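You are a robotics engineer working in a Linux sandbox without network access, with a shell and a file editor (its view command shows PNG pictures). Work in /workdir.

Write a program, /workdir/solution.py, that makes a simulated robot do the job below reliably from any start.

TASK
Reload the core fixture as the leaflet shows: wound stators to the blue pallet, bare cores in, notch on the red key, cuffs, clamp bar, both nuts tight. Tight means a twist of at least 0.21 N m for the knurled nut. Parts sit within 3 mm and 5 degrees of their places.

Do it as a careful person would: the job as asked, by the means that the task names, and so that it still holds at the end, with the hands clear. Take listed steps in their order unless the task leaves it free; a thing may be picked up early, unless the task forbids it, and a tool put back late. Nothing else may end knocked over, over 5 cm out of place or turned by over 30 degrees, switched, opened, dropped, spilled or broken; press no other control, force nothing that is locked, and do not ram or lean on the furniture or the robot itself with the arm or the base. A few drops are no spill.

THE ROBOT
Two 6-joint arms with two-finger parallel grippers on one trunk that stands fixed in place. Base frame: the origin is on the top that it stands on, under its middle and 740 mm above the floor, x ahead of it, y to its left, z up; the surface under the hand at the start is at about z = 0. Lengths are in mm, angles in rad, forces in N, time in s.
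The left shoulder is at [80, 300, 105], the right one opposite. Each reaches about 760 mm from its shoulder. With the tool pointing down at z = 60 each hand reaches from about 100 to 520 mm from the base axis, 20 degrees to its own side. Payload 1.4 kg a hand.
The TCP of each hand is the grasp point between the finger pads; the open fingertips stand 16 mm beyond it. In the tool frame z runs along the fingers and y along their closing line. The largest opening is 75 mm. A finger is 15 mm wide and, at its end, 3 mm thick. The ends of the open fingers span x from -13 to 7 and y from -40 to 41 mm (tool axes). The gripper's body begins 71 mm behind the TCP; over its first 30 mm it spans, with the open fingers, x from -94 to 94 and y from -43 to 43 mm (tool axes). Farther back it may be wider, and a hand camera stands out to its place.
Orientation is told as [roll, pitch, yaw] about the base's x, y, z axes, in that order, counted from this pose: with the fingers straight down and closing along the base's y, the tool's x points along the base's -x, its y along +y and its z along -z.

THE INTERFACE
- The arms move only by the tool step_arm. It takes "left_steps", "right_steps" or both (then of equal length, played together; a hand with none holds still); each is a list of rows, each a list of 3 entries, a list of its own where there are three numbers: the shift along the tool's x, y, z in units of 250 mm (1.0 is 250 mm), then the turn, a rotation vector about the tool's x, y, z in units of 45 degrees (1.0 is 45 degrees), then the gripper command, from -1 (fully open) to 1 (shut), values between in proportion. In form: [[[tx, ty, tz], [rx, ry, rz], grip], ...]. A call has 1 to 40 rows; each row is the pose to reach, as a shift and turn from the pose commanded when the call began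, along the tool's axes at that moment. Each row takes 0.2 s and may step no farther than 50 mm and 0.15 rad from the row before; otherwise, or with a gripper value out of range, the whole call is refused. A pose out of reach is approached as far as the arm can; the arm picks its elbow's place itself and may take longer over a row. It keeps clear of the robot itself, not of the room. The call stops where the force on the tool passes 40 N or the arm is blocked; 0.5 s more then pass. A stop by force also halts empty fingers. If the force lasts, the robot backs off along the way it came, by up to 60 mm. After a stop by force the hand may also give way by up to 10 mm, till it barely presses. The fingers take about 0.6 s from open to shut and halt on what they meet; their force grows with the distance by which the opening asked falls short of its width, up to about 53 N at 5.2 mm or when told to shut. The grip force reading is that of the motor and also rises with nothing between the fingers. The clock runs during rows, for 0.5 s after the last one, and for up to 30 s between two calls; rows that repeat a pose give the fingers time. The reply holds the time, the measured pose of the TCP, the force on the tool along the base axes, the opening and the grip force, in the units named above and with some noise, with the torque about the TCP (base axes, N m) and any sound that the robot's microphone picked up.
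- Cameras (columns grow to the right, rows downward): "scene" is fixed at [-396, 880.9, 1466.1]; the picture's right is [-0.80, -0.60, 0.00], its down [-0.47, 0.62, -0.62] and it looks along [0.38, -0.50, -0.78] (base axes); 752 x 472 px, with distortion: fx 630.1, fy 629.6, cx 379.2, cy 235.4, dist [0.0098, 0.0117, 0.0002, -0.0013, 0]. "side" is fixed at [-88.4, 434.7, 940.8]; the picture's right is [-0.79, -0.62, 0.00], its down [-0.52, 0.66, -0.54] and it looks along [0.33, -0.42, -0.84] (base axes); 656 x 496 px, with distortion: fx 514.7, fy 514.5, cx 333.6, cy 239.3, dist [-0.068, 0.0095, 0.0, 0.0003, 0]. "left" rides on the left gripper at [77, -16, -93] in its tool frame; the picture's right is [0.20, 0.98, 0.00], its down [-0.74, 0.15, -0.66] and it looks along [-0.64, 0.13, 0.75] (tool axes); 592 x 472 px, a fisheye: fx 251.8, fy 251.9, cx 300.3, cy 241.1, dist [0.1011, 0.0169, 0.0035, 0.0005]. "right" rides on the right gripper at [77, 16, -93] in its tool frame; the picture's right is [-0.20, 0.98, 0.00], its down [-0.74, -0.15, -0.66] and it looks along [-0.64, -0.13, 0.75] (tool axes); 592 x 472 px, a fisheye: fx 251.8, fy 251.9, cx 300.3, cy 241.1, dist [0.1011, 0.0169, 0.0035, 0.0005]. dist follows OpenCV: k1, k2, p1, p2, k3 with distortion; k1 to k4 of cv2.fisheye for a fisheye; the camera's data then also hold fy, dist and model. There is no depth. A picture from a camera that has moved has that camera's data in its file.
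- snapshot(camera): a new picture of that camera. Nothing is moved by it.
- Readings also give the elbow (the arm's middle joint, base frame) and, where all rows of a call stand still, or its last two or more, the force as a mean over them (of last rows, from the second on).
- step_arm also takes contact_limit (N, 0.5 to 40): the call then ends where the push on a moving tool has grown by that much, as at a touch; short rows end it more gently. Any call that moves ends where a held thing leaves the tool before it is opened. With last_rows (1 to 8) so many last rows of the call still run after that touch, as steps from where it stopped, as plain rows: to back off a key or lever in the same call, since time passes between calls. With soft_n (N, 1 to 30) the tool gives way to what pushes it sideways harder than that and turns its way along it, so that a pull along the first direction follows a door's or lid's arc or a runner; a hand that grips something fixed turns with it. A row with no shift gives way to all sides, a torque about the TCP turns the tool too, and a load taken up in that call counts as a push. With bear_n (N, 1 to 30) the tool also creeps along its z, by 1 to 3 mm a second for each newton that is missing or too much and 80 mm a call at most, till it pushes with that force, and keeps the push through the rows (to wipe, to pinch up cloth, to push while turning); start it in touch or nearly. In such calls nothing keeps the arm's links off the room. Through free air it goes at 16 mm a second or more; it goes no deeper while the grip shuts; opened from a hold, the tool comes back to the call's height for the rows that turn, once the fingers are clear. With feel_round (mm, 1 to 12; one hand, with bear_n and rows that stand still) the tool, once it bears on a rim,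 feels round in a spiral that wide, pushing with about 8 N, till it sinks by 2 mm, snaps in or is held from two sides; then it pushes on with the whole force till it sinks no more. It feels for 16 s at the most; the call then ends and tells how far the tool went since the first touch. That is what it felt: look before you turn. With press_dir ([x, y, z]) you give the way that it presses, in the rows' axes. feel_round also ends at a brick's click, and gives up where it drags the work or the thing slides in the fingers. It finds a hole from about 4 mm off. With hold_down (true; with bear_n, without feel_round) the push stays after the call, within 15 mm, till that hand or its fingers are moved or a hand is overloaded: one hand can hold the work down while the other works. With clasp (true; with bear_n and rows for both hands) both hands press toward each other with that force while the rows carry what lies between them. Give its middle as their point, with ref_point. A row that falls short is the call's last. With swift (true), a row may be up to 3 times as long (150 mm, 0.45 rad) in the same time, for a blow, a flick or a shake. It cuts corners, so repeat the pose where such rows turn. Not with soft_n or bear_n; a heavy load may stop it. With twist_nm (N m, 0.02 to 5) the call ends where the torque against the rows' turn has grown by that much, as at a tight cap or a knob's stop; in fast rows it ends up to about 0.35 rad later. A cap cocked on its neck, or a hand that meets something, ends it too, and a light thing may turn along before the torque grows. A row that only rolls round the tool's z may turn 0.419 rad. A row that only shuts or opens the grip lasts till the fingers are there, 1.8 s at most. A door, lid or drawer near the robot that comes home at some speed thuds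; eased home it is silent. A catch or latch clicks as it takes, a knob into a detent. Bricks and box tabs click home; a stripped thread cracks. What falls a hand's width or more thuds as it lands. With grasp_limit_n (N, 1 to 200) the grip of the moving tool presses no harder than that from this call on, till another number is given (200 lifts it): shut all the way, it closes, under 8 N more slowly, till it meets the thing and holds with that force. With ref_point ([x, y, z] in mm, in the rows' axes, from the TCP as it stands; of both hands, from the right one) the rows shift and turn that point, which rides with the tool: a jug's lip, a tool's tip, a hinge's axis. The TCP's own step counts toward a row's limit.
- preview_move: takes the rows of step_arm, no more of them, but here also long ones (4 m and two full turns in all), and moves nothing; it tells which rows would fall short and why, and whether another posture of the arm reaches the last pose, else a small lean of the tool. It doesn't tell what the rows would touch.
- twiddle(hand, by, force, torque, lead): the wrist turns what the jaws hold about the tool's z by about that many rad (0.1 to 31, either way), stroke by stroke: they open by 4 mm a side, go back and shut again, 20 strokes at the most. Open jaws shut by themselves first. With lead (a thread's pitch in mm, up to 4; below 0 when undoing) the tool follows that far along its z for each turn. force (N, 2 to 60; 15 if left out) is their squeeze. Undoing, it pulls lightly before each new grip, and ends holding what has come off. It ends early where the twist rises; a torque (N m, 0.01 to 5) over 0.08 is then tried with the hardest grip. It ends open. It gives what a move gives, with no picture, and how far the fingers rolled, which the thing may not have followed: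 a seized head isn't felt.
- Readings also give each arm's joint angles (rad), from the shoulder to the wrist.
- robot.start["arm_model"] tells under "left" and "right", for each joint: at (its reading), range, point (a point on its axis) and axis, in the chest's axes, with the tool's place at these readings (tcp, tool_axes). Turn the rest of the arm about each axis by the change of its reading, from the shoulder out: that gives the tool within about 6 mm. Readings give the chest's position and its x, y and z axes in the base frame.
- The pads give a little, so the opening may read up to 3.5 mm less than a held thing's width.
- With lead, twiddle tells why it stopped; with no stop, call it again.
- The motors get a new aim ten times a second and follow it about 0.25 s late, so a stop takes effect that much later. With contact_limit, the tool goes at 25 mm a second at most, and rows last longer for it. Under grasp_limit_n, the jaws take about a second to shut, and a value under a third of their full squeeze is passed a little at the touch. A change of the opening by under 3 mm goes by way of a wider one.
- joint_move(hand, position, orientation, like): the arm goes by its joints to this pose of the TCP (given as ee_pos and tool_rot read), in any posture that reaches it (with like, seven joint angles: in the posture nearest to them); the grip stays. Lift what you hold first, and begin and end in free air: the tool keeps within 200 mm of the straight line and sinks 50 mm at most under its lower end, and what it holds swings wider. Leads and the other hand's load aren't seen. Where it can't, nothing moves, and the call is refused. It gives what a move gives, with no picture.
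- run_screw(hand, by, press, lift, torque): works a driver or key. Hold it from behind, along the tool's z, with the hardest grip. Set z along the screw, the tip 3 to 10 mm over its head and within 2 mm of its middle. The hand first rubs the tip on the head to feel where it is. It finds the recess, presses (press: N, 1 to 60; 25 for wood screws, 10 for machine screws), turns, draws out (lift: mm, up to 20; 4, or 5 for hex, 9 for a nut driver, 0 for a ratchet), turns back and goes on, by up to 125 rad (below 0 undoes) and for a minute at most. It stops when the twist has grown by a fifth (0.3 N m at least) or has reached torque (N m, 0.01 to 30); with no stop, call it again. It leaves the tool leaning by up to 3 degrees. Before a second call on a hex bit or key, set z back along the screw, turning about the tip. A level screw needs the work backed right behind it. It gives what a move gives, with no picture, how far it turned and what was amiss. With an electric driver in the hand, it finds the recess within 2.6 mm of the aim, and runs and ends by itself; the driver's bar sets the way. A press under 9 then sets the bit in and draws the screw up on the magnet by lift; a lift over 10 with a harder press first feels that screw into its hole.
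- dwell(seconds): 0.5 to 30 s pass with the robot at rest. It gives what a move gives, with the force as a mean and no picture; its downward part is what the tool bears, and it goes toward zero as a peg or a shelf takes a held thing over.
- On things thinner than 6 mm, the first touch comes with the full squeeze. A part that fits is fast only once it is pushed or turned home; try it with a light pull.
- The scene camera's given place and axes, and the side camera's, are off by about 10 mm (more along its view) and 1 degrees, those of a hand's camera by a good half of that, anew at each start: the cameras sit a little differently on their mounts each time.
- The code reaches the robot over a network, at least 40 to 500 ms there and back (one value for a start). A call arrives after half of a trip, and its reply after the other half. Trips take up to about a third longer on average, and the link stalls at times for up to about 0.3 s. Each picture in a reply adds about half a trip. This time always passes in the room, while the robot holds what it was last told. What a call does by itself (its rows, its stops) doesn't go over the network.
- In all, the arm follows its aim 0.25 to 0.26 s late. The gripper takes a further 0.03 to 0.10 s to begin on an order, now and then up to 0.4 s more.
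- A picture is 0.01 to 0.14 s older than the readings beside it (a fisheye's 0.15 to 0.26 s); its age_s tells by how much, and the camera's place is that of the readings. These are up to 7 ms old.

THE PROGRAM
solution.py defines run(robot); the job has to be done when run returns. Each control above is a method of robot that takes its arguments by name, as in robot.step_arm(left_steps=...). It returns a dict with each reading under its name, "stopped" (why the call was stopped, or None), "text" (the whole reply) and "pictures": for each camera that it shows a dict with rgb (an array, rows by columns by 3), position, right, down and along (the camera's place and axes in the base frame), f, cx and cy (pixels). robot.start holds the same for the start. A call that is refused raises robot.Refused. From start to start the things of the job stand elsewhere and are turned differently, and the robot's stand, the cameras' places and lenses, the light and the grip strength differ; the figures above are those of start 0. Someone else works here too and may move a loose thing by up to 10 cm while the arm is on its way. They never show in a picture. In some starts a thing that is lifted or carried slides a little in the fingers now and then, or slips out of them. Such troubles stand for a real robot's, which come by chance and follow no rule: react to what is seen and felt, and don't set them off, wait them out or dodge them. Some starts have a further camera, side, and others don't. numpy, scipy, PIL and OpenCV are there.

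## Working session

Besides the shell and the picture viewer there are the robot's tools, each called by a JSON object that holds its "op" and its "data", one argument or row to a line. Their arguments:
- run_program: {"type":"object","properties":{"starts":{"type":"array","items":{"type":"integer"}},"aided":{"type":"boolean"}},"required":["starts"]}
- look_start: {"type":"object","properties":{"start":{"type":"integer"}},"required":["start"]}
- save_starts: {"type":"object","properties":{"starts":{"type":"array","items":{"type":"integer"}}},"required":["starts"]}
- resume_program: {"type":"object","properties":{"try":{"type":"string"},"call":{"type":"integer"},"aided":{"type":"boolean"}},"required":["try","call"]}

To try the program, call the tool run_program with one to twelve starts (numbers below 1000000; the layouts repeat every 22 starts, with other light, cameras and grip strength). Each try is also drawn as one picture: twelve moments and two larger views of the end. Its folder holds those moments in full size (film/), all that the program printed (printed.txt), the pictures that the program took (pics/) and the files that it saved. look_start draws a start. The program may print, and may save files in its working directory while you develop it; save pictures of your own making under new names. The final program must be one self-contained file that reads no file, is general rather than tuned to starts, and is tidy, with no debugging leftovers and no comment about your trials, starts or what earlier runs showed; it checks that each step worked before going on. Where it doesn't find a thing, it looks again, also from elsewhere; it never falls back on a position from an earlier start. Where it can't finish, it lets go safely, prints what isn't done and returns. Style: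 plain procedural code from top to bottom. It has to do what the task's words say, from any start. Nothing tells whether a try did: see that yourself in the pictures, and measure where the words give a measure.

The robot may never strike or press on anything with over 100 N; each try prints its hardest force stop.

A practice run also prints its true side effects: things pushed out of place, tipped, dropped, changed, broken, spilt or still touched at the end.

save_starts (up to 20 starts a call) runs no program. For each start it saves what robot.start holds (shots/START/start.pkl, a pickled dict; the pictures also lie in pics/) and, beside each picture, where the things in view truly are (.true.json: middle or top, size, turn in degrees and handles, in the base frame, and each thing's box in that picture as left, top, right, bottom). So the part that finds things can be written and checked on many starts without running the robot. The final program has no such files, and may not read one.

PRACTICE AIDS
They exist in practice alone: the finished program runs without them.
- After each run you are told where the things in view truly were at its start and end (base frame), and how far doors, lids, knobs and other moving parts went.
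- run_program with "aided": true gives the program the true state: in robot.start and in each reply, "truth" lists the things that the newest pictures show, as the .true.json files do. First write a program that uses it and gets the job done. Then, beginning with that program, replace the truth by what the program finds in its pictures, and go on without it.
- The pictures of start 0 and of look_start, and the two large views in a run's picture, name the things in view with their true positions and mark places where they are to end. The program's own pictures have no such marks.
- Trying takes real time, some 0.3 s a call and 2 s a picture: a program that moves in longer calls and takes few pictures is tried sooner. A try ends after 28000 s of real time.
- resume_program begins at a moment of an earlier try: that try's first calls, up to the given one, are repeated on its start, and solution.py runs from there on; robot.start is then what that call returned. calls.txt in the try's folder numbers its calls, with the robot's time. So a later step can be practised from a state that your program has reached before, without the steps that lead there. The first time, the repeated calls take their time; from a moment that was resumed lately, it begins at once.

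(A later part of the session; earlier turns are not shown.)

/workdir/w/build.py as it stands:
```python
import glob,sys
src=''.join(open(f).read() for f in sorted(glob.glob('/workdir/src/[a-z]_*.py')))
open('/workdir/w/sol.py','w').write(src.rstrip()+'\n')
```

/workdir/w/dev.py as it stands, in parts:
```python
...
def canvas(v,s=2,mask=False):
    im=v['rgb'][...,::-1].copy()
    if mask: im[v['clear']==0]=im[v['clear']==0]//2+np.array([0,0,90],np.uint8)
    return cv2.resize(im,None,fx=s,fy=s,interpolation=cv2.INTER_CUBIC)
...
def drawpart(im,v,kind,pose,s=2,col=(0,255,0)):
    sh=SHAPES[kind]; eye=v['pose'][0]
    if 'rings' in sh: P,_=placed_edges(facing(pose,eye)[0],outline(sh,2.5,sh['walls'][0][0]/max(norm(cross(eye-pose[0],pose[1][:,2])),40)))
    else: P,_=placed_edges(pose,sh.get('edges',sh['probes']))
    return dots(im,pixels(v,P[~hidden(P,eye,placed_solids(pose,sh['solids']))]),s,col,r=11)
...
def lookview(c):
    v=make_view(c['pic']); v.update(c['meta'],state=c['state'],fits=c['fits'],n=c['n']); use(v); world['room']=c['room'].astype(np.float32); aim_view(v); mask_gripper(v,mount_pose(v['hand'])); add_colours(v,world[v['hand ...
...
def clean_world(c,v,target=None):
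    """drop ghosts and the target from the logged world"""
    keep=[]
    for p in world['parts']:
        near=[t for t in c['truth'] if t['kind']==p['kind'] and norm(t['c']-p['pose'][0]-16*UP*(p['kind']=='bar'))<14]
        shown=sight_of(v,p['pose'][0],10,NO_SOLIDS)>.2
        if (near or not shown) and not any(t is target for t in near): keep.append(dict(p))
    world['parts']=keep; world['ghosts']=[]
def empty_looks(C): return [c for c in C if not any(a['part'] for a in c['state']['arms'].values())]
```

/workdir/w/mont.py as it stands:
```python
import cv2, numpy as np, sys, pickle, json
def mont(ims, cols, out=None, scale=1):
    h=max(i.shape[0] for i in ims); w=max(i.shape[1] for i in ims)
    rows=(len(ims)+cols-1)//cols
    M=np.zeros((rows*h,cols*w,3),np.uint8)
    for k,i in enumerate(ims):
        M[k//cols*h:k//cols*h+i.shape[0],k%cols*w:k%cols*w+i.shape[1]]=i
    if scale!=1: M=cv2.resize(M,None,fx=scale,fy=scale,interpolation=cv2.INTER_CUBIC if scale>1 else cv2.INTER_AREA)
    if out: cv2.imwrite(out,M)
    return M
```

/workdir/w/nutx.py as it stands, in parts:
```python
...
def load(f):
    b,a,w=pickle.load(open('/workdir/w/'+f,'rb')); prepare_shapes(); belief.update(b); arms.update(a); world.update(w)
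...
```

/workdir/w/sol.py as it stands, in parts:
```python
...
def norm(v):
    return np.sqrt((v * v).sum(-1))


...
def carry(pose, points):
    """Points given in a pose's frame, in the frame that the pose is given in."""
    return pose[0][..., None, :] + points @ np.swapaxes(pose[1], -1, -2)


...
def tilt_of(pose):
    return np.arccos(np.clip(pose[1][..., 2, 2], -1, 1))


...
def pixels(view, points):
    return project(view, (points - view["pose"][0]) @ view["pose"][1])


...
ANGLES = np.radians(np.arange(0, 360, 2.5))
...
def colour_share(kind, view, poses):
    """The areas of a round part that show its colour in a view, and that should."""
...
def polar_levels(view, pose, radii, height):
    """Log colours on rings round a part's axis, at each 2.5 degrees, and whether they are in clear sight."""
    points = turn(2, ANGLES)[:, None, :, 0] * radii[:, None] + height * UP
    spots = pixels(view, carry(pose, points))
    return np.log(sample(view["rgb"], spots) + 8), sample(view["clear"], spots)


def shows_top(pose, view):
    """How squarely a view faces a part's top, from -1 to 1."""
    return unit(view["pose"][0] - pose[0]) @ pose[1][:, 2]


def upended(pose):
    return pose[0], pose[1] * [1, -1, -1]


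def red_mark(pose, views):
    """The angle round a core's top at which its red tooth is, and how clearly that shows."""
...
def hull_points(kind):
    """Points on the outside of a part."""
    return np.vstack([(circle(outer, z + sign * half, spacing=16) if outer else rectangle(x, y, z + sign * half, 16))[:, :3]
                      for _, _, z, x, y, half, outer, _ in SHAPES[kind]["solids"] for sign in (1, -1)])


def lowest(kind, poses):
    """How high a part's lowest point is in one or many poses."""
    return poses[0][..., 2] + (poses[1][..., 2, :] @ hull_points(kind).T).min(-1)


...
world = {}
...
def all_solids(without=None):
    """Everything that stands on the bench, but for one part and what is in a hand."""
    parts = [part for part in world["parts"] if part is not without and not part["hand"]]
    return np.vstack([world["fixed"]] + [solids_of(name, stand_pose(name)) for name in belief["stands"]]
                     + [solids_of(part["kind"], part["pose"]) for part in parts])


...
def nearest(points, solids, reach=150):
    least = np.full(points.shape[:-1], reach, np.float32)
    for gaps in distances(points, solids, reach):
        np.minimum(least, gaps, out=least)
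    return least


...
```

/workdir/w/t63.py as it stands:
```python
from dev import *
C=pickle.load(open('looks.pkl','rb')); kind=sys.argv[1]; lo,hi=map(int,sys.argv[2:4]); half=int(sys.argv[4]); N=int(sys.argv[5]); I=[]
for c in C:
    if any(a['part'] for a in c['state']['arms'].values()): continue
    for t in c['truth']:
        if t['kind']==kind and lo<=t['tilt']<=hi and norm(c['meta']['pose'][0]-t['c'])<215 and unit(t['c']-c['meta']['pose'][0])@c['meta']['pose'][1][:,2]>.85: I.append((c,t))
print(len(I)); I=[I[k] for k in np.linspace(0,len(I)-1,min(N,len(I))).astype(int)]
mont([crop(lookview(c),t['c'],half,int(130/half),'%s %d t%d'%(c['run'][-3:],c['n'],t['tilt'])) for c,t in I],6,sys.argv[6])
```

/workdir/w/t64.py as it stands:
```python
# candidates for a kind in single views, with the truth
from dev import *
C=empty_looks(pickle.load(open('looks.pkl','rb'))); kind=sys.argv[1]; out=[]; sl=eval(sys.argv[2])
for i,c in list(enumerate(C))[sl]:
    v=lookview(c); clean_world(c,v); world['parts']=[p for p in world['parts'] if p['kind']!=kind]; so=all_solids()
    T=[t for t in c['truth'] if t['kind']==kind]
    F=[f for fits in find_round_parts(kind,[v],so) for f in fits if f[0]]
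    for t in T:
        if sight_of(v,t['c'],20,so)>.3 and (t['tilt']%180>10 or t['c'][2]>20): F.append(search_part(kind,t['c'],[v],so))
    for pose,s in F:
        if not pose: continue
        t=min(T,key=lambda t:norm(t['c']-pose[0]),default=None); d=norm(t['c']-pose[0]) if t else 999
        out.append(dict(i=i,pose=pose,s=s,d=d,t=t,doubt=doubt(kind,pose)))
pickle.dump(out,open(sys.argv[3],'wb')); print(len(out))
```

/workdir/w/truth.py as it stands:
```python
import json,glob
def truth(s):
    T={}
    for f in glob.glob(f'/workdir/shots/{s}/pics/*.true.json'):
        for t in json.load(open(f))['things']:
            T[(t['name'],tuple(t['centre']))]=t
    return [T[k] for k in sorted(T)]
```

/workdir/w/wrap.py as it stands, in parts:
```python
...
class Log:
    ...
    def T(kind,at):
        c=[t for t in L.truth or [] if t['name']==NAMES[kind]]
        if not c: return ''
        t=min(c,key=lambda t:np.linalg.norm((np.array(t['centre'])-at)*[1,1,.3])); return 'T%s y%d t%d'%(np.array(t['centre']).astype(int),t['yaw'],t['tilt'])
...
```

```bash
cd /workdir/w; cat > t65.py <<'E'
from dev import *
C=empty_looks(pickle.load(open('looks.pkl','rb'))); K=pickle.load(open('k1.pkl','rb'))+pickle.load(open('k2.pkl','rb')); K.sort(key=lambda k:k['i']); last=-1; R=[]
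def slots(pose,v):
    end=pose if shows_top(pose,v)>0 else upended(pose)
    L,cl=polar_levels(v,end,np.arange(18,23.1,1),12.5); g=L[...,1].mean(1); w=cl.min(1)
    if w.sum()<20: return 0,0,0,0
    g=(g-cv2.GaussianBlur(np.tile(g,3)[None],(0,0),6)[0,144:288])*w
    F=abs(np.fft.rfft(g))**2
    ph=np.angle((g*np.exp(-12j*(ANGLES-red_mark(end,[v])[0]))).sum())
    return F[12]/F[4:40].sum(),2*np.sqrt(F[12])/w.sum(),red_mark(end,[v])[1],ph
for k in K:
    if k['s']<.22: continue
    if k['i']!=last: v=lookview(C[k['i']]); last=k['i']
    te=k['t'] and abs(min(k['t']['tilt'],180-k['t']['tilt'])-np.degrees(min(tilt_of(k['pose']),np.pi-tilt_of(k['pose']))))
    k['good']=k['d']<7 and te<12; k['f']=slots(k['pose'],v); k['side']=abs(shows_top(k['pose'],v)); R.append(k)
pickle.dump(R,open('k3.pkl','wb'))
for name,S_ in (('good',[k for k in R if k['good'] and k['side']>.6]),('good oblique',[k for k in R if k['good'] and k['side']<=.6]),('half',[k for k in R if not k['good'] and k['d']<22]),('false',[k for k in R if k['d']>=22]),('false>.3',[k for k in R if k['d']>=22 and k['s']-k['doubt']>.3])):
    A=np.array([[k['s'],*k['f']] for k in S_]); print(name,len(A)); print(np.percentile(A,[0,2,10,50,90,98,100],axis=0).T.round(2))
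E
python t65.py
```

```text
good 118
[[ 0.3  0.4  0.5  0.6  0.7  0.7  0.8]
 [ 0.   0.3  0.5  0.8  0.9  0.9  1. ]
 [ 0.   0.1  0.2  0.4  0.7  0.7  0.8]
 [ 0.   0.   0.3  0.7  0.9  1.1  1.2]
 [-2.9 -2.2 -0.3  0.   0.2  1.8  3. ]]
good oblique 37
[[ 0.3  0.3  0.4  0.6  0.7  0.7  0.7]
 [ 0.1  0.1  0.4  0.8  0.9  0.9  0.9]
 [ 0.   0.1  0.1  0.3  0.4  0.7  0.7]
 [ 0.   0.   0.   0.6  0.8  0.9  0.9]
 [-2.  -2.  -0.7 -0.1  0.9  1.8  1.9]]
half 56
[[ 0.2  0.2  0.3  0.3  0.5  0.6  0.7]
 [ 0.   0.   0.   0.1  0.7  0.8  0.9]
 [ 0.   0.   0.   0.1  0.4  0.6  0.7]
 [ 0.   0.   0.   0.5  0.9  1.   1. ]
 [-3.  -2.9 -2.6 -0.1  1.8  2.6  2.7]]
false 945
[[ 0.2  0.2  0.2  0.3  0.5  0.6  0.8]
 [ 0.   0.   0.   0.   0.1  0.1  0.9]
 [ 0.   0.   0.   0.   0.1  0.1  0.5]
 [ 0.   0.   0.   0.1  0.5  0.8  1.3]
 [-3.1 -2.9 -2.5 -0.2  2.6  3.   3.1]]
false>.3 542
[[ 0.3  0.3  0.3  0.4  0.5  0.7  0.8]
 [ 0.   0.   0.   0.   0.1  0.2  0.9]
 [ 0.   0.   0.   0.   0.1  0.1  0.5]
 [ 0.   0.   0.   0.1  0.5  0.8  1.3]
 [-3.1 -2.9 -2.5 -0.2  2.6  3.   3.1]]
```

```bash
cd /workdir/w; sed -i 's/<215 and/<float(sys.argv[7] if len(sys.argv)>7 else 215) and/' t63.py; python t63.py core 70 110 50 12 a.png 340; export OPENBLAS_NUM_THREADS=1; (python t64.py cuff "slice(0,None,10)" k_cuff.pkl & python t64.py nut "slice(5,None,10)" k_nut.pkl; wait)
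```

```text
12
231
813
```

View /workdir/w/a.png

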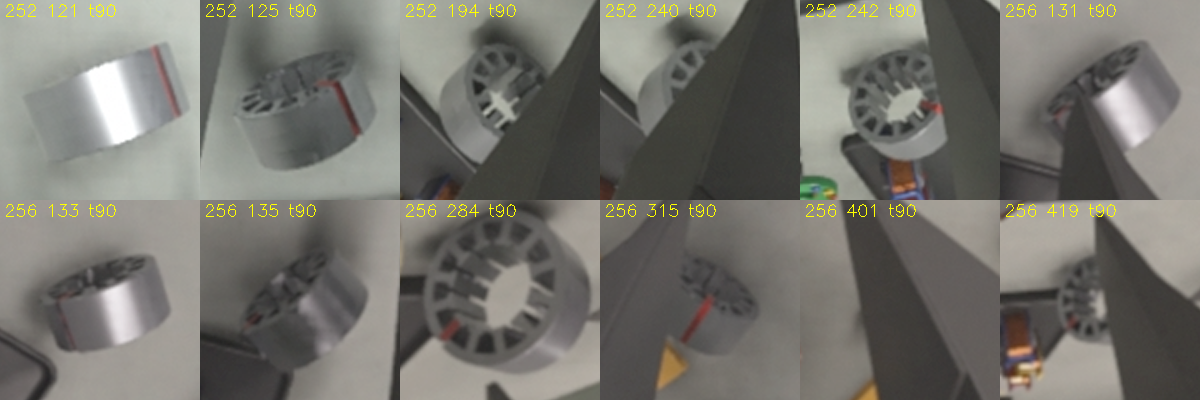

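```bash
cd /workdir/w; cat > t66.py <<'E'
from dev import *
C=empty_looks(pickle.load(open('looks.pkl','rb'))); kind=sys.argv[1]; K=[k for k in pickle.load(open(f'k_{kind}.pkl','rb')) if k['s']-k['doubt']>.3]; last=-1
for k in K:
    if k['i']!=last: v=lookview(C[k['i']]); clean_world(C[k['i']],v); world['parts']=[p for p in world['parts'] if p['kind']!=kind]; last=k['i']
    p=k['pose']; k['gap']=min(lowest(kind,p),nearest(carry(p,hull_points(kind)),all_solids()).min()); k['col']=np.divide(*colour_share(kind,v,p)); k['dist']=norm(p[0]-v['pose'][0])
    im=canvas(v,2); drawpart(im,v,kind,p,2,(255,0,255)); x,y=np.clip(pixels(v,p[0]),45,[547,427]).astype(int); k['im']=im[(y-45)*2:(y+45)*2,(x-45)*2:(x+45)*2].copy(); cv2.putText(k['im'],'%.2f z%.0f g%.0f c%.1f'%(k['s'],p[0][2],k['gap'],k['col']),(2,14),0,.45,(0,255,255),1)
G=[k for k in K if k['d']<8]; H=[k for k in K if 8<=k['d']<45]; F=[k for k in K if k['d']>=45]
for n,S_ in (('good',G),('half',H),('false',F)):
    print(n,len(S_),np.percentile([[k['s'],k['gap'],k['col']] for k in S_],[0,5,25,50,75,95,100],axis=0).T.round(2).tolist())
F.sort(key=lambda k:-k['s']); mont([k['im'] for k in F[::max(1,len(F)//16)][:16]],8,sys.argv[2])
E
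python t66.py cuff a.png; python t66.py nut b.png; python -c "
import cv2,numpy as np
cv2.imwrite('c.png',np.vstack([cv2.imread('a.png'),cv2.imread('b.png')]))"
```

```text
good 190 [[0.35, 0.49, 0.68, 0.75, 0.8, 0.84, 0.86], [-5.16, -2.57, -0.14, 0.22, 0.54, 0.88, 1.45], [0.49, 0.6, 0.75, 0.85, 0.96, 1.0, 1.0]]
half 68 [[0.31, 0.34, 0.39, 0.46, 0.6, 0.71, 0.75], [-13.23, -6.45, -2.08, 6.78, 15.07, 21.64, 22.79], [0.52, 0.58, 0.69, 0.78, 0.84, 0.92, 1.0]]
false 127 [[0.3, 0.32, 0.36, 0.41, 0.5, 0.66, 0.84], [-12.69, -4.79, -3.2, -0.57, 6.28, 24.33, 28.09], [0.45, 0.46, 0.58, 0.67, 0.76, 0.88, 1.0]]
good 97 [[0.37, 0.43, 0.54, 0.65, 0.71, 0.78, 0.82], [-3.31, -0.97, 0.09, 0.33, 0.52, 0.96, 5.09], [0.55, 0.61, 0.77, 0.87, 0.96, 0.98, 1.0]]
half 17 [[0.33, 0.34, 0.37, 0.4, 0.49, 0.54, 0.56], [-6.76, -3.2, -1.12, 3.76, 8.43, 12.82, 13.87], [0.47, 0.49, 0.54, 0.68, 0.78, 0.82, 0.87]]
false 22 [[0.34, 0.34, 0.38, 0.44, 0.57, 0.82, 0.82], [-4.7, -2.02, 0.67, 4.88, 12.17, 21.95, 27.51], [0.28, 0.47, 0.55, 0.69, 0.95, 0.99, 1.0]]
```

View /workdir/w/c.png

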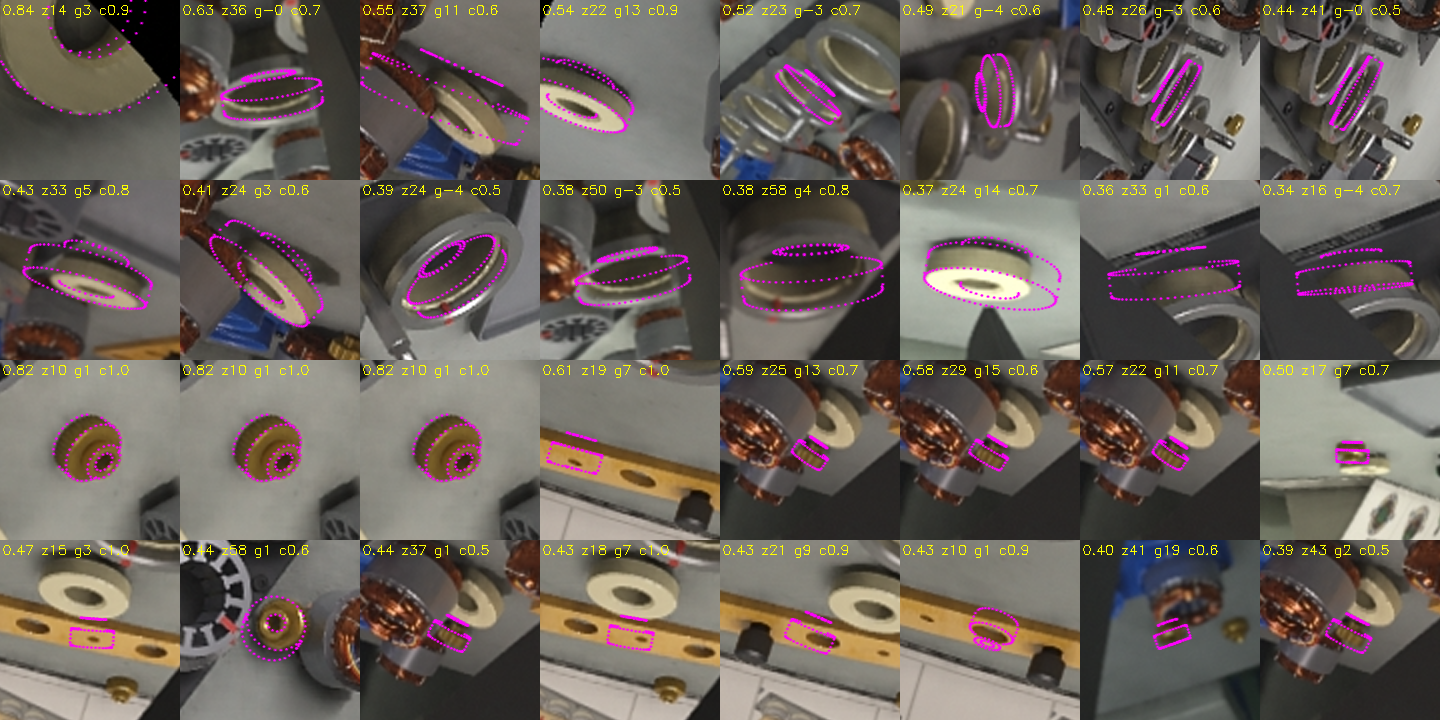

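```bash
cd /workdir; wc -l src/*; ls w | head -150
```

```text
  131 src/a_geom.py
  113 src/b_models.py
  176 src/c_vision.py
  200 src/d_calib.py
  451 src/e_parts.py
  268 src/f_motion.py
  226 src/g_plan.py
  408 src/h_task.py
 1973 total
005_start0.poses
005_start1.poses
005_start12.poses
__pycache__
a.png
b.png
ba.py
ba0.pkl
ba2.py
ba3.py
build.py
c.png
cal0.pkl
cal0.py
cal1.py
cam.py
cam_015_start100.pkl
cam_015_start101.pkl
cam_015_start110.pkl
cam_015_start131.pkl
cam_015_start134.pkl
cases.pkl
cmds.pkl
dev.py
devsol.py
dropx.py
dx.sh
e1.py
e2.py
e3.py
ed.py
f0.py
f1.py
fake.py
fake2.py
fk2.py
geo.py
guard.npy
guard_fit.pkl
ins.py
k0.py
k1.pkl
k2.pkl
k3.pkl
k_cuff.pkl
k_nut.pkl
kin.py
looks.pkl
map0.pkl
map100.pkl
map101.pkl
map110.pkl
map112.pkl
map115.pkl
map117.pkl
map118.pkl
map124.pkl
map125.pkl
map126.pkl
map129.pkl
map131.pkl
map134.pkl
map21.pkl
map223.pkl
map227.pkl
map228.pkl
map_015_start100.pkl
map_015_start101.pkl
map_015_start110.pkl
map_015_start131.pkl
map_015_start134.pkl
mont.py
mot.py
nutx.py
o1.txt
o2.txt
odd.sh
prev.py
raw.py
rep.sh
rp.py
scene0.png
scene1.png
scene2.png
scene3.png
seat_015_start100.pkl
seat_015_start101.pkl
seat_015_start110.pkl
seat_015_start131.pkl
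seat_015_start134.pkl
selfc.pkl
side0.png
side1.png
side2.png
side3.png
sol.py
src_015
src_016
src_017
src_020
src_021pre
st_015_start110_229.pkl
surv.py
t1.py
t10.py
t11.py
t12.py
t13.py
t14.py
t14b.py
t15.py
t16.py
t17.py
t18.py
t19.py
t2.py
t20.py
t21.py
t22.py
t23.py
t24.py
t25.py
t26.py
t27.py
t28.py
t29.py
t3.py
t30.py
t31.py
t32.py
t33.py
t34.py
t35.py
t36.py
t37.py
t4.py
t40.py
t41.py
t42.py
t43.py
t44.py
t45.py
t46.py
t47.py
t48.py
t49.py
t5.py
t50.py
t51.py
t52.py
```

```bash
cd /workdir; cat src/a_geom.py src/b_models.py
```

```text
"""Reloads the core fixture: stators to the pallet, then cores, cuffs, clamp bar and nuts.

The hand cameras first calibrate the arms against the fixture and find the parts. Each part is
then looked at again, gripped, measured in the hand, steered over its place and checked there.
Lengths are in mm and angles in rad. A pose is a pair (position, rotation matrix).
"""
import cv2
import numpy as np
from scipy.ndimage import median_filter
from scipy.optimize import linear_sum_assignment
from scipy.spatial.transform import Rotation

# ---------------------------------------------------------------- geometry and kinematics

HANDS = ("right", "left")
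SIDE = {"right": -1.0, "left": 1.0}
UP = np.array([0.0, 0.0, 1.0])
TOOL_DOWN = np.diag([-1.0, 1.0, -1.0])
WRIST = np.array([-44.0, 0.0, -166.3])
JOINT_LOW = np.array([-2.58, -1.535, 0.035, -1.535, 0.035, -2.059])
JOINT_HIGH = np.array([3.019, 2.059, 3.054, 1.535, 3.106, 2.059])


def norm(v):
    return np.sqrt((v * v).sum(-1))


def unit(v):
    return v / (norm(v)[..., None] + 1e-9)


def cross(a, b):
    return a[..., [1, 2, 0]] * b[..., [2, 0, 1]] - a[..., [2, 0, 1]] * b[..., [1, 2, 0]]


def turn(axis, angle):
    """Rotation matrices about the axis numbered 0, 1 or 2."""
    i, j = (axis + 1) % 3, (axis + 2) % 3
    rot = np.zeros(np.shape(angle) + (3, 3))
    rot[..., axis, axis] = 1
    rot[..., i, i] = rot[..., j, j] = np.cos(angle)
    rot[..., j, i] = np.sin(angle)
    rot[..., i, j] = -np.sin(angle)
    return rot


def from_vector(vector):
    return Rotation.from_rotvec(vector).as_matrix()


def to_vector(rot):
    return Rotation.from_matrix(rot).as_rotvec()


def compose(a, b):
    return a[0] + (a[1] @ b[0][..., None])[..., 0], a[1] @ b[1]


def invert(pose):
    rot = np.swapaxes(pose[1], -1, -2)
    return -(rot @ pose[0][..., None])[..., 0], rot


def carry(pose, points):
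    """Points given in a pose's frame, in the frame that the pose is given in."""
    return pose[0][..., None, :] + points @ np.swapaxes(pose[1], -1, -2)


def nudge(pose, step):
    """A pose shifted by step[:3] and turned about its own origin by step[3:]."""
    return pose[0] + step[..., :3], from_vector(step[..., 3:]) @ pose[1]


def difference(pose, base):
    """The step that nudges the base to the pose."""
    return np.concatenate([pose[0] - base[0], to_vector(pose[1] @ base[1].T)], -1)


def lever(arm):
    """Maps a small shift and turn of a body to that of its point at the end of the arm."""
    matrix = np.eye(6)
    matrix[:3, 3:] = cross(np.eye(3), arm).T
    return matrix


def tilt_of(pose):
    return np.arccos(np.clip(pose[1][..., 2, 2], -1, 1))


def heading_of(pose):
    return np.arctan2(pose[1][..., 1, 0], pose[1][..., 0, 0])


def chain(hand, q):
    """The tool's pose as it is read at one or many sets of joint angles, and a point and the axis of each joint."""
    side = SIDE[hand]
    swing = turn(2, -side * q[..., 0])
    upper = swing @ turn(1, q[..., 1])
    fore = upper @ turn(1, q[..., 2] - np.pi / 2)
    bend = fore @ turn(1, q[..., 3] - np.pi / 2)
    lean = bend @ turn(0, side * (q[..., 4] - np.pi / 2))
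    rot = lean @ turn(2, side * q[..., 5]) @ TOOL_DOWN
    base = [60.0, 300 * side, 0] + 105 * swing[..., 2]
    shoulder = base + 20 * swing[..., 0]
    elbow = shoulder + 264 * upper[..., 2]
    knuckle = elbow + 245 * fore[..., 0] + 60 * fore[..., 2]
    wrist = knuckle - 74 * bend[..., 2]
    points = np.stack([base, shoulder, elbow, knuckle, wrist, wrist], -2)
    axes = np.stack([-side * swing[..., 2], *[swing[..., 1]] * 3, side * bend[..., 0], side * lean[..., 2]], -2)
    return (wrist - rot @ WRIST, rot), points, axes


def chain_angles(hand, pose):
    """Joint angles for one or many tool poses as they are read; NaN where the arm is too short."""
    side = SIDE[hand]
    wrist = pose[0] + pose[1] @ WRIST - [60, 300 * side, 105]
    swing = np.arctan2(wrist[..., 1], wrist[..., 0])
    rot = turn(2, -swing) @ pose[1] @ TOOL_DOWN
    bend = np.arctan2(rot[..., 0, 2], rot[..., 2, 2])
    lean = -np.arcsin(np.clip(rot[..., 1, 2], -1, 1))
    roll = np.arctan2(rot[..., 1, 0], rot[..., 1, 1])
    out = norm(wrist[..., :2]) - 20 + 74 * np.sin(bend)
    up = wrist[..., 2] + 74 * np.cos(bend)
    upper, fore, span = 264.0, np.hypot(245, 60), np.hypot(out, up)
    with np.errstate(invalid="ignore"):
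        shoulder = np.arctan2(out, up) - np.arccos((upper**2 + span**2 - fore**2) / (2 * upper * span))
        elbow = np.arccos((span**2 - upper**2 - fore**2) / (2 * upper * fore)) + np.arctan2(60, 245)
    return np.stack([-side * swing, shoulder, elbow, bend + np.pi - shoulder - elbow,
                     np.pi / 2 + side * lean, side * roll], -1)


# ---------------------------------------------------------------- shapes

def circle(radius, z, x=0.0, y=0.0, spacing=3.5):
    """Points on a level circle, each with its tangent."""
    angle = np.linspace(0, 2 * np.pi, max(12, 2 * int(np.pi * radius / spacing)), endpoint=False)
    cos, sin, zero = np.cos(angle), np.sin(angle), 0 * angle
    return np.stack([x + radius * cos, y + radius * sin, z + zero, -sin, cos, zero], 1)


def path(corners, spacing=6.0):
    """Points along a chain of straight lines, each with its tangent."""
    rows = []
    for a, b in zip(np.array(corners[:-1], float), np.array(corners[1:], float)):
        count = max(2, int(norm(b - a) / spacing))
        rows += [[*(a + (b - a) * (k + 0.5) / count), *unit(b - a)] for k in range(count)]
    return np.array(rows)


def rectangle(half_x, half_y, z, spacing=6.0):
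    return path([(half_x * i, half_y * j, z) for i, j in ((1, 1), (-1, 1), (-1, -1), (1, -1), (1, 1))], spacing)


def tube(outer, low, high, inner=0.0, x=0.0, y=0.0):
    """A solid as its middle, its half sizes and its outer and inner radius."""
    return [x, y, (low + high) / 2, 0, 0, (high - low) / 2, outer, inner]


def box(half_x, half_y, low, high, x=0.0, y=0.0):
    return [x, y, (low + high) / 2, half_x, half_y, (high - low) / 2, 0, 0]


NESTS = np.array([[0.0, y, 0.0] for y in (-126, -42, 42, 126)])
STUDS = np.array([[0.0, y, 0.0] for y in (-84, 84)])
POCKETS = np.array([[x, y, 0.0] for x in (39, -39) for y in (-39, 39)])

SHAPES = {
    "fixture": dict(
        edges=np.vstack([circle(r, z, y=y) for _, y, _ in NESTS for r, z in ((35.75, 37.6), (25.6, 10), (25.6, 28.9))]
                        + [rectangle(45, 174.7, 10)]),
        probes=np.vstack([circle(35.75, 37.6, y=y, spacing=16) for _, y, _ in NESTS] + [rectangle(45, 174.7, 10, 45)]),
        solids=[box(45, 175, 0, 10)]
        + [tube(*size, y=y) for _, y, _ in NESTS for size in ((32, 10, 30, 25.6), (35.75, 30, 38, 28.5))]
        + [tube(*size, y=y) for _, y, _ in STUDS for size in ((6, 10, 60), (4, 60, 82))]),
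    "pallet": dict(
        edges=np.vstack([circle(r, z, x, y, 5) for x, y, _ in POCKETS for r, z in ((31.85, 27.4), (26.3, 19.6), (25.8, 7.7))]
                        + [rectangle(80.1, 80.1, 5.8)]),
        probes=np.vstack([circle(31.85, 27.4, x, y, 16) for x, y, _ in POCKETS] + [rectangle(80.1, 80.1, 5.8, 16)]),
        solids=[box(80, 80, 0, 8)]
        + [tube(*size, x, y) for x, y, _ in POCKETS for size in ((32, 8, 20, 26), (32, 20, 28, 29))]),
    "leaflet": dict(
        probes=path([(0, 210, 200), (0, 210, 0), (0, -210, 0), (0, -210, 200)], 14),
        solids=[box(65, 212, 0, 300, x=63)]),
    "bar": dict(
        edges=np.vstack([circle(11.5, 8, y=y) for _, y, _ in NESTS] + [circle(4.5, 8, y=y) for _, y, _ in STUDS]
                        + [rectangle(22, 160, 8, 4), circle(9.5, 32)]),
        probes=np.vstack([circle(11.5, 8, y=y, spacing=9) for _, y, _ in NESTS] + [rectangle(22, 160, 8, 20)]),
        solids=[box(22, 160, 0, 8), tube(9.5, 8, 32)], colour="brass", level=8, rest=0),
    "stator": dict(
        rings=[(28, 12.5), (28, -12.5), (14.2, -12.5)], walls=[(28, -12.5, 12.5)],
        solids=[tube(28, -12.5, 12.5, 14.2), tube(24.5, 12.5, 23.5, 15.5), tube(24.5, -24, -12.5, 15.5)],
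        painted=slice(1, 3), colour="copper", level=38, rest=24, tilts=(0, np.pi / 2)),
    "core": dict(
        rings=[(28, 12.5), (24, 12.5), (14.2, 12.5), (28, -12.5)], walls=[(28, -12.5, 12.5)],
        solids=[tube(28, -12.5, 12.5, 14.2)],
        painted=slice(0), colour=None, level=26, rest=12.5, tilts=(0, np.pi / 2)),
    "cuff": dict(
        rings=[(25.8, 8), (11.5, 7.5), (26, -1.5), (11.5, -8.5), (13.8, -8.5)], walls=[(26, -1.5, 8)],
        solids=[tube(26, -1.5, 8.5, 11.5), tube(13.8, -8.5, -1.5, 11.5)],
        painted=slice(1), colour="cream", level=16, rest=8.5, tilts=(0, np.pi / 2, np.pi)),
    "nut": dict(
        rings=[(13.1, 9), (4.1, 9), (13.6, -1.7), (8, -9), (4.1, -9)], walls=[(13.8, -1.7, 8.5)],
        solids=[tube(13.8, -1.7, 9, 4), tube(8, -9, -1.7, 4)],
        painted=slice(2), colour="brass", level=16, rest=9, tilts=(0, 0.86, np.pi / 2, np.pi)),
}

# For each kind of part: the height of the grip on it, its width there, the fingers' opening for it,
# its weight, in how many of 36 turns it looks alike, how deep it enters its seat, and its seats.
for name, row in {"stator": (5, 56, 70, 2.5, 36, 9, "pallet", POCKETS + 34.2 * UP),
                  "core": (5, 56, 70, 2.5, 1, 7, "fixture", NESTS + 42.3 * UP),
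                  "cuff": (6.5, 52, 66, 0.2, 36, 6, "fixture", NESTS + 56.8 * UP),
                  "bar": (20, 22, 42, 2.0, 2, 16, "fixture", np.array([66 * UP])),
                  "nut": (6, 28, 44, 0.4, 36, 8, "fixture", STUDS + 83 * UP)}.items():
    SHAPES[name].update(zip(("grip", "width", "opening", "weight", "alike", "entry", "stand", "seats"), row))

# How each kind is worked into its seat: the radius of the circles, the lean, the swing about the vertical,
# the height over its seat that it is told to reach, and the height under which it counts as in.
for name, row in {"stator": (7, 0.08, 0, -3, 4), "core": (7, 0.08, 0.06, -3, 3), "cuff": (7, 0.1, 0, -3, 4.3),
                  "bar": (6, 0, 0.025, -3, 5), "nut": (4, 0, 0, 3, 12)}.items():
    SHAPES[name].update(zip(("circle", "lean", "swing", "depth", "home"), row))

# The camera pole between the arms, and each arm's foot with its plate.
ROBOT_SOLIDS = [tube(58, 0, 75), tube(36, 75, 130), tube(22, 130, 900)] + [
    solid for y in (-300, 300) for solid in (tube(42, 0, 150, x=60, y=y), box(37, 101, 0, 6, 60, y))]

# The robot keeps these balls on the right gripper (middle, radius) clear of these rods (ends, radius).
GUARD_BALLS = np.array([(x, sign * y, z, r) for sign in (1, -1) for x, y, z, r in
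                        ((-1, 38, 3, 14), (-33, 41, -30, 17), (-6, 46, -57, 24), (-75, 46, -64, 23))]
                       + [(85, 19, -112, 18), (-50, 0, -135, 50), (-60, 0, -225, 45)], float)
GUARD_RODS = np.array([(0, 0, 0, -40, 0, 600, 18), (5, 0, 30, -8, 0, 65, 45)]
                      + [rod for y in (-300, 300) for rod in ((55, y, 36, 60, y, 90, 58), (60, y - 72, 36, 60, y + 72, 36, 41))],
                      float)

# A finger as (x, distance out from its pad, z) in the tool frame: its tip part, then its root part.
FINGER_PARTS = (np.array([(9.6, 0, 14.5), (9.6, 2, 14.5), (-1.4, 0, 14.5), (-1.4, 2, 14.5), (9.6, 0, -14.5), (9.6, 7, -14.5),
                          (-29.4, 0, -14.5), (-29.4, 4, -14.5)]),
                np.array([(9.6, 0, -14.5), (9.6, 7, -14.5), (-29.4, 0, -14.5), (-29.4, 4, -14.5), (9.6, 0, -63.5),
                          (9.6, 24, -53.5), (9.6, 24, -63.5), (-68.4, 0, -53.5), (-68.4, 20, -57.5)]))
# The edges by which the camera's place on the gripper is found, for the finger on its side and the other.
BOTH_EDGES = [[(8.6, 0.3, 14.2), (8.6, 2, 14.2)], [(-16.4, 0, -0.6), (-35.3, 1.3, -21.6), (-54.3, 2.8, -41.3)]]
FINGER_EDGES = (BOTH_EDGES + [[(9.2, 2.1, 13.4), (9.5, 6.9, -14.7), (9.6, 22.9, -53.9)]],
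                BOTH_EDGES + [[(9.9, 1, 13.2), (10, 5.8, -14.5), (10, 19.4, -47.6)], [(9, 21.8, -49.6), (8.5, 22.5, -63.6)]])
```

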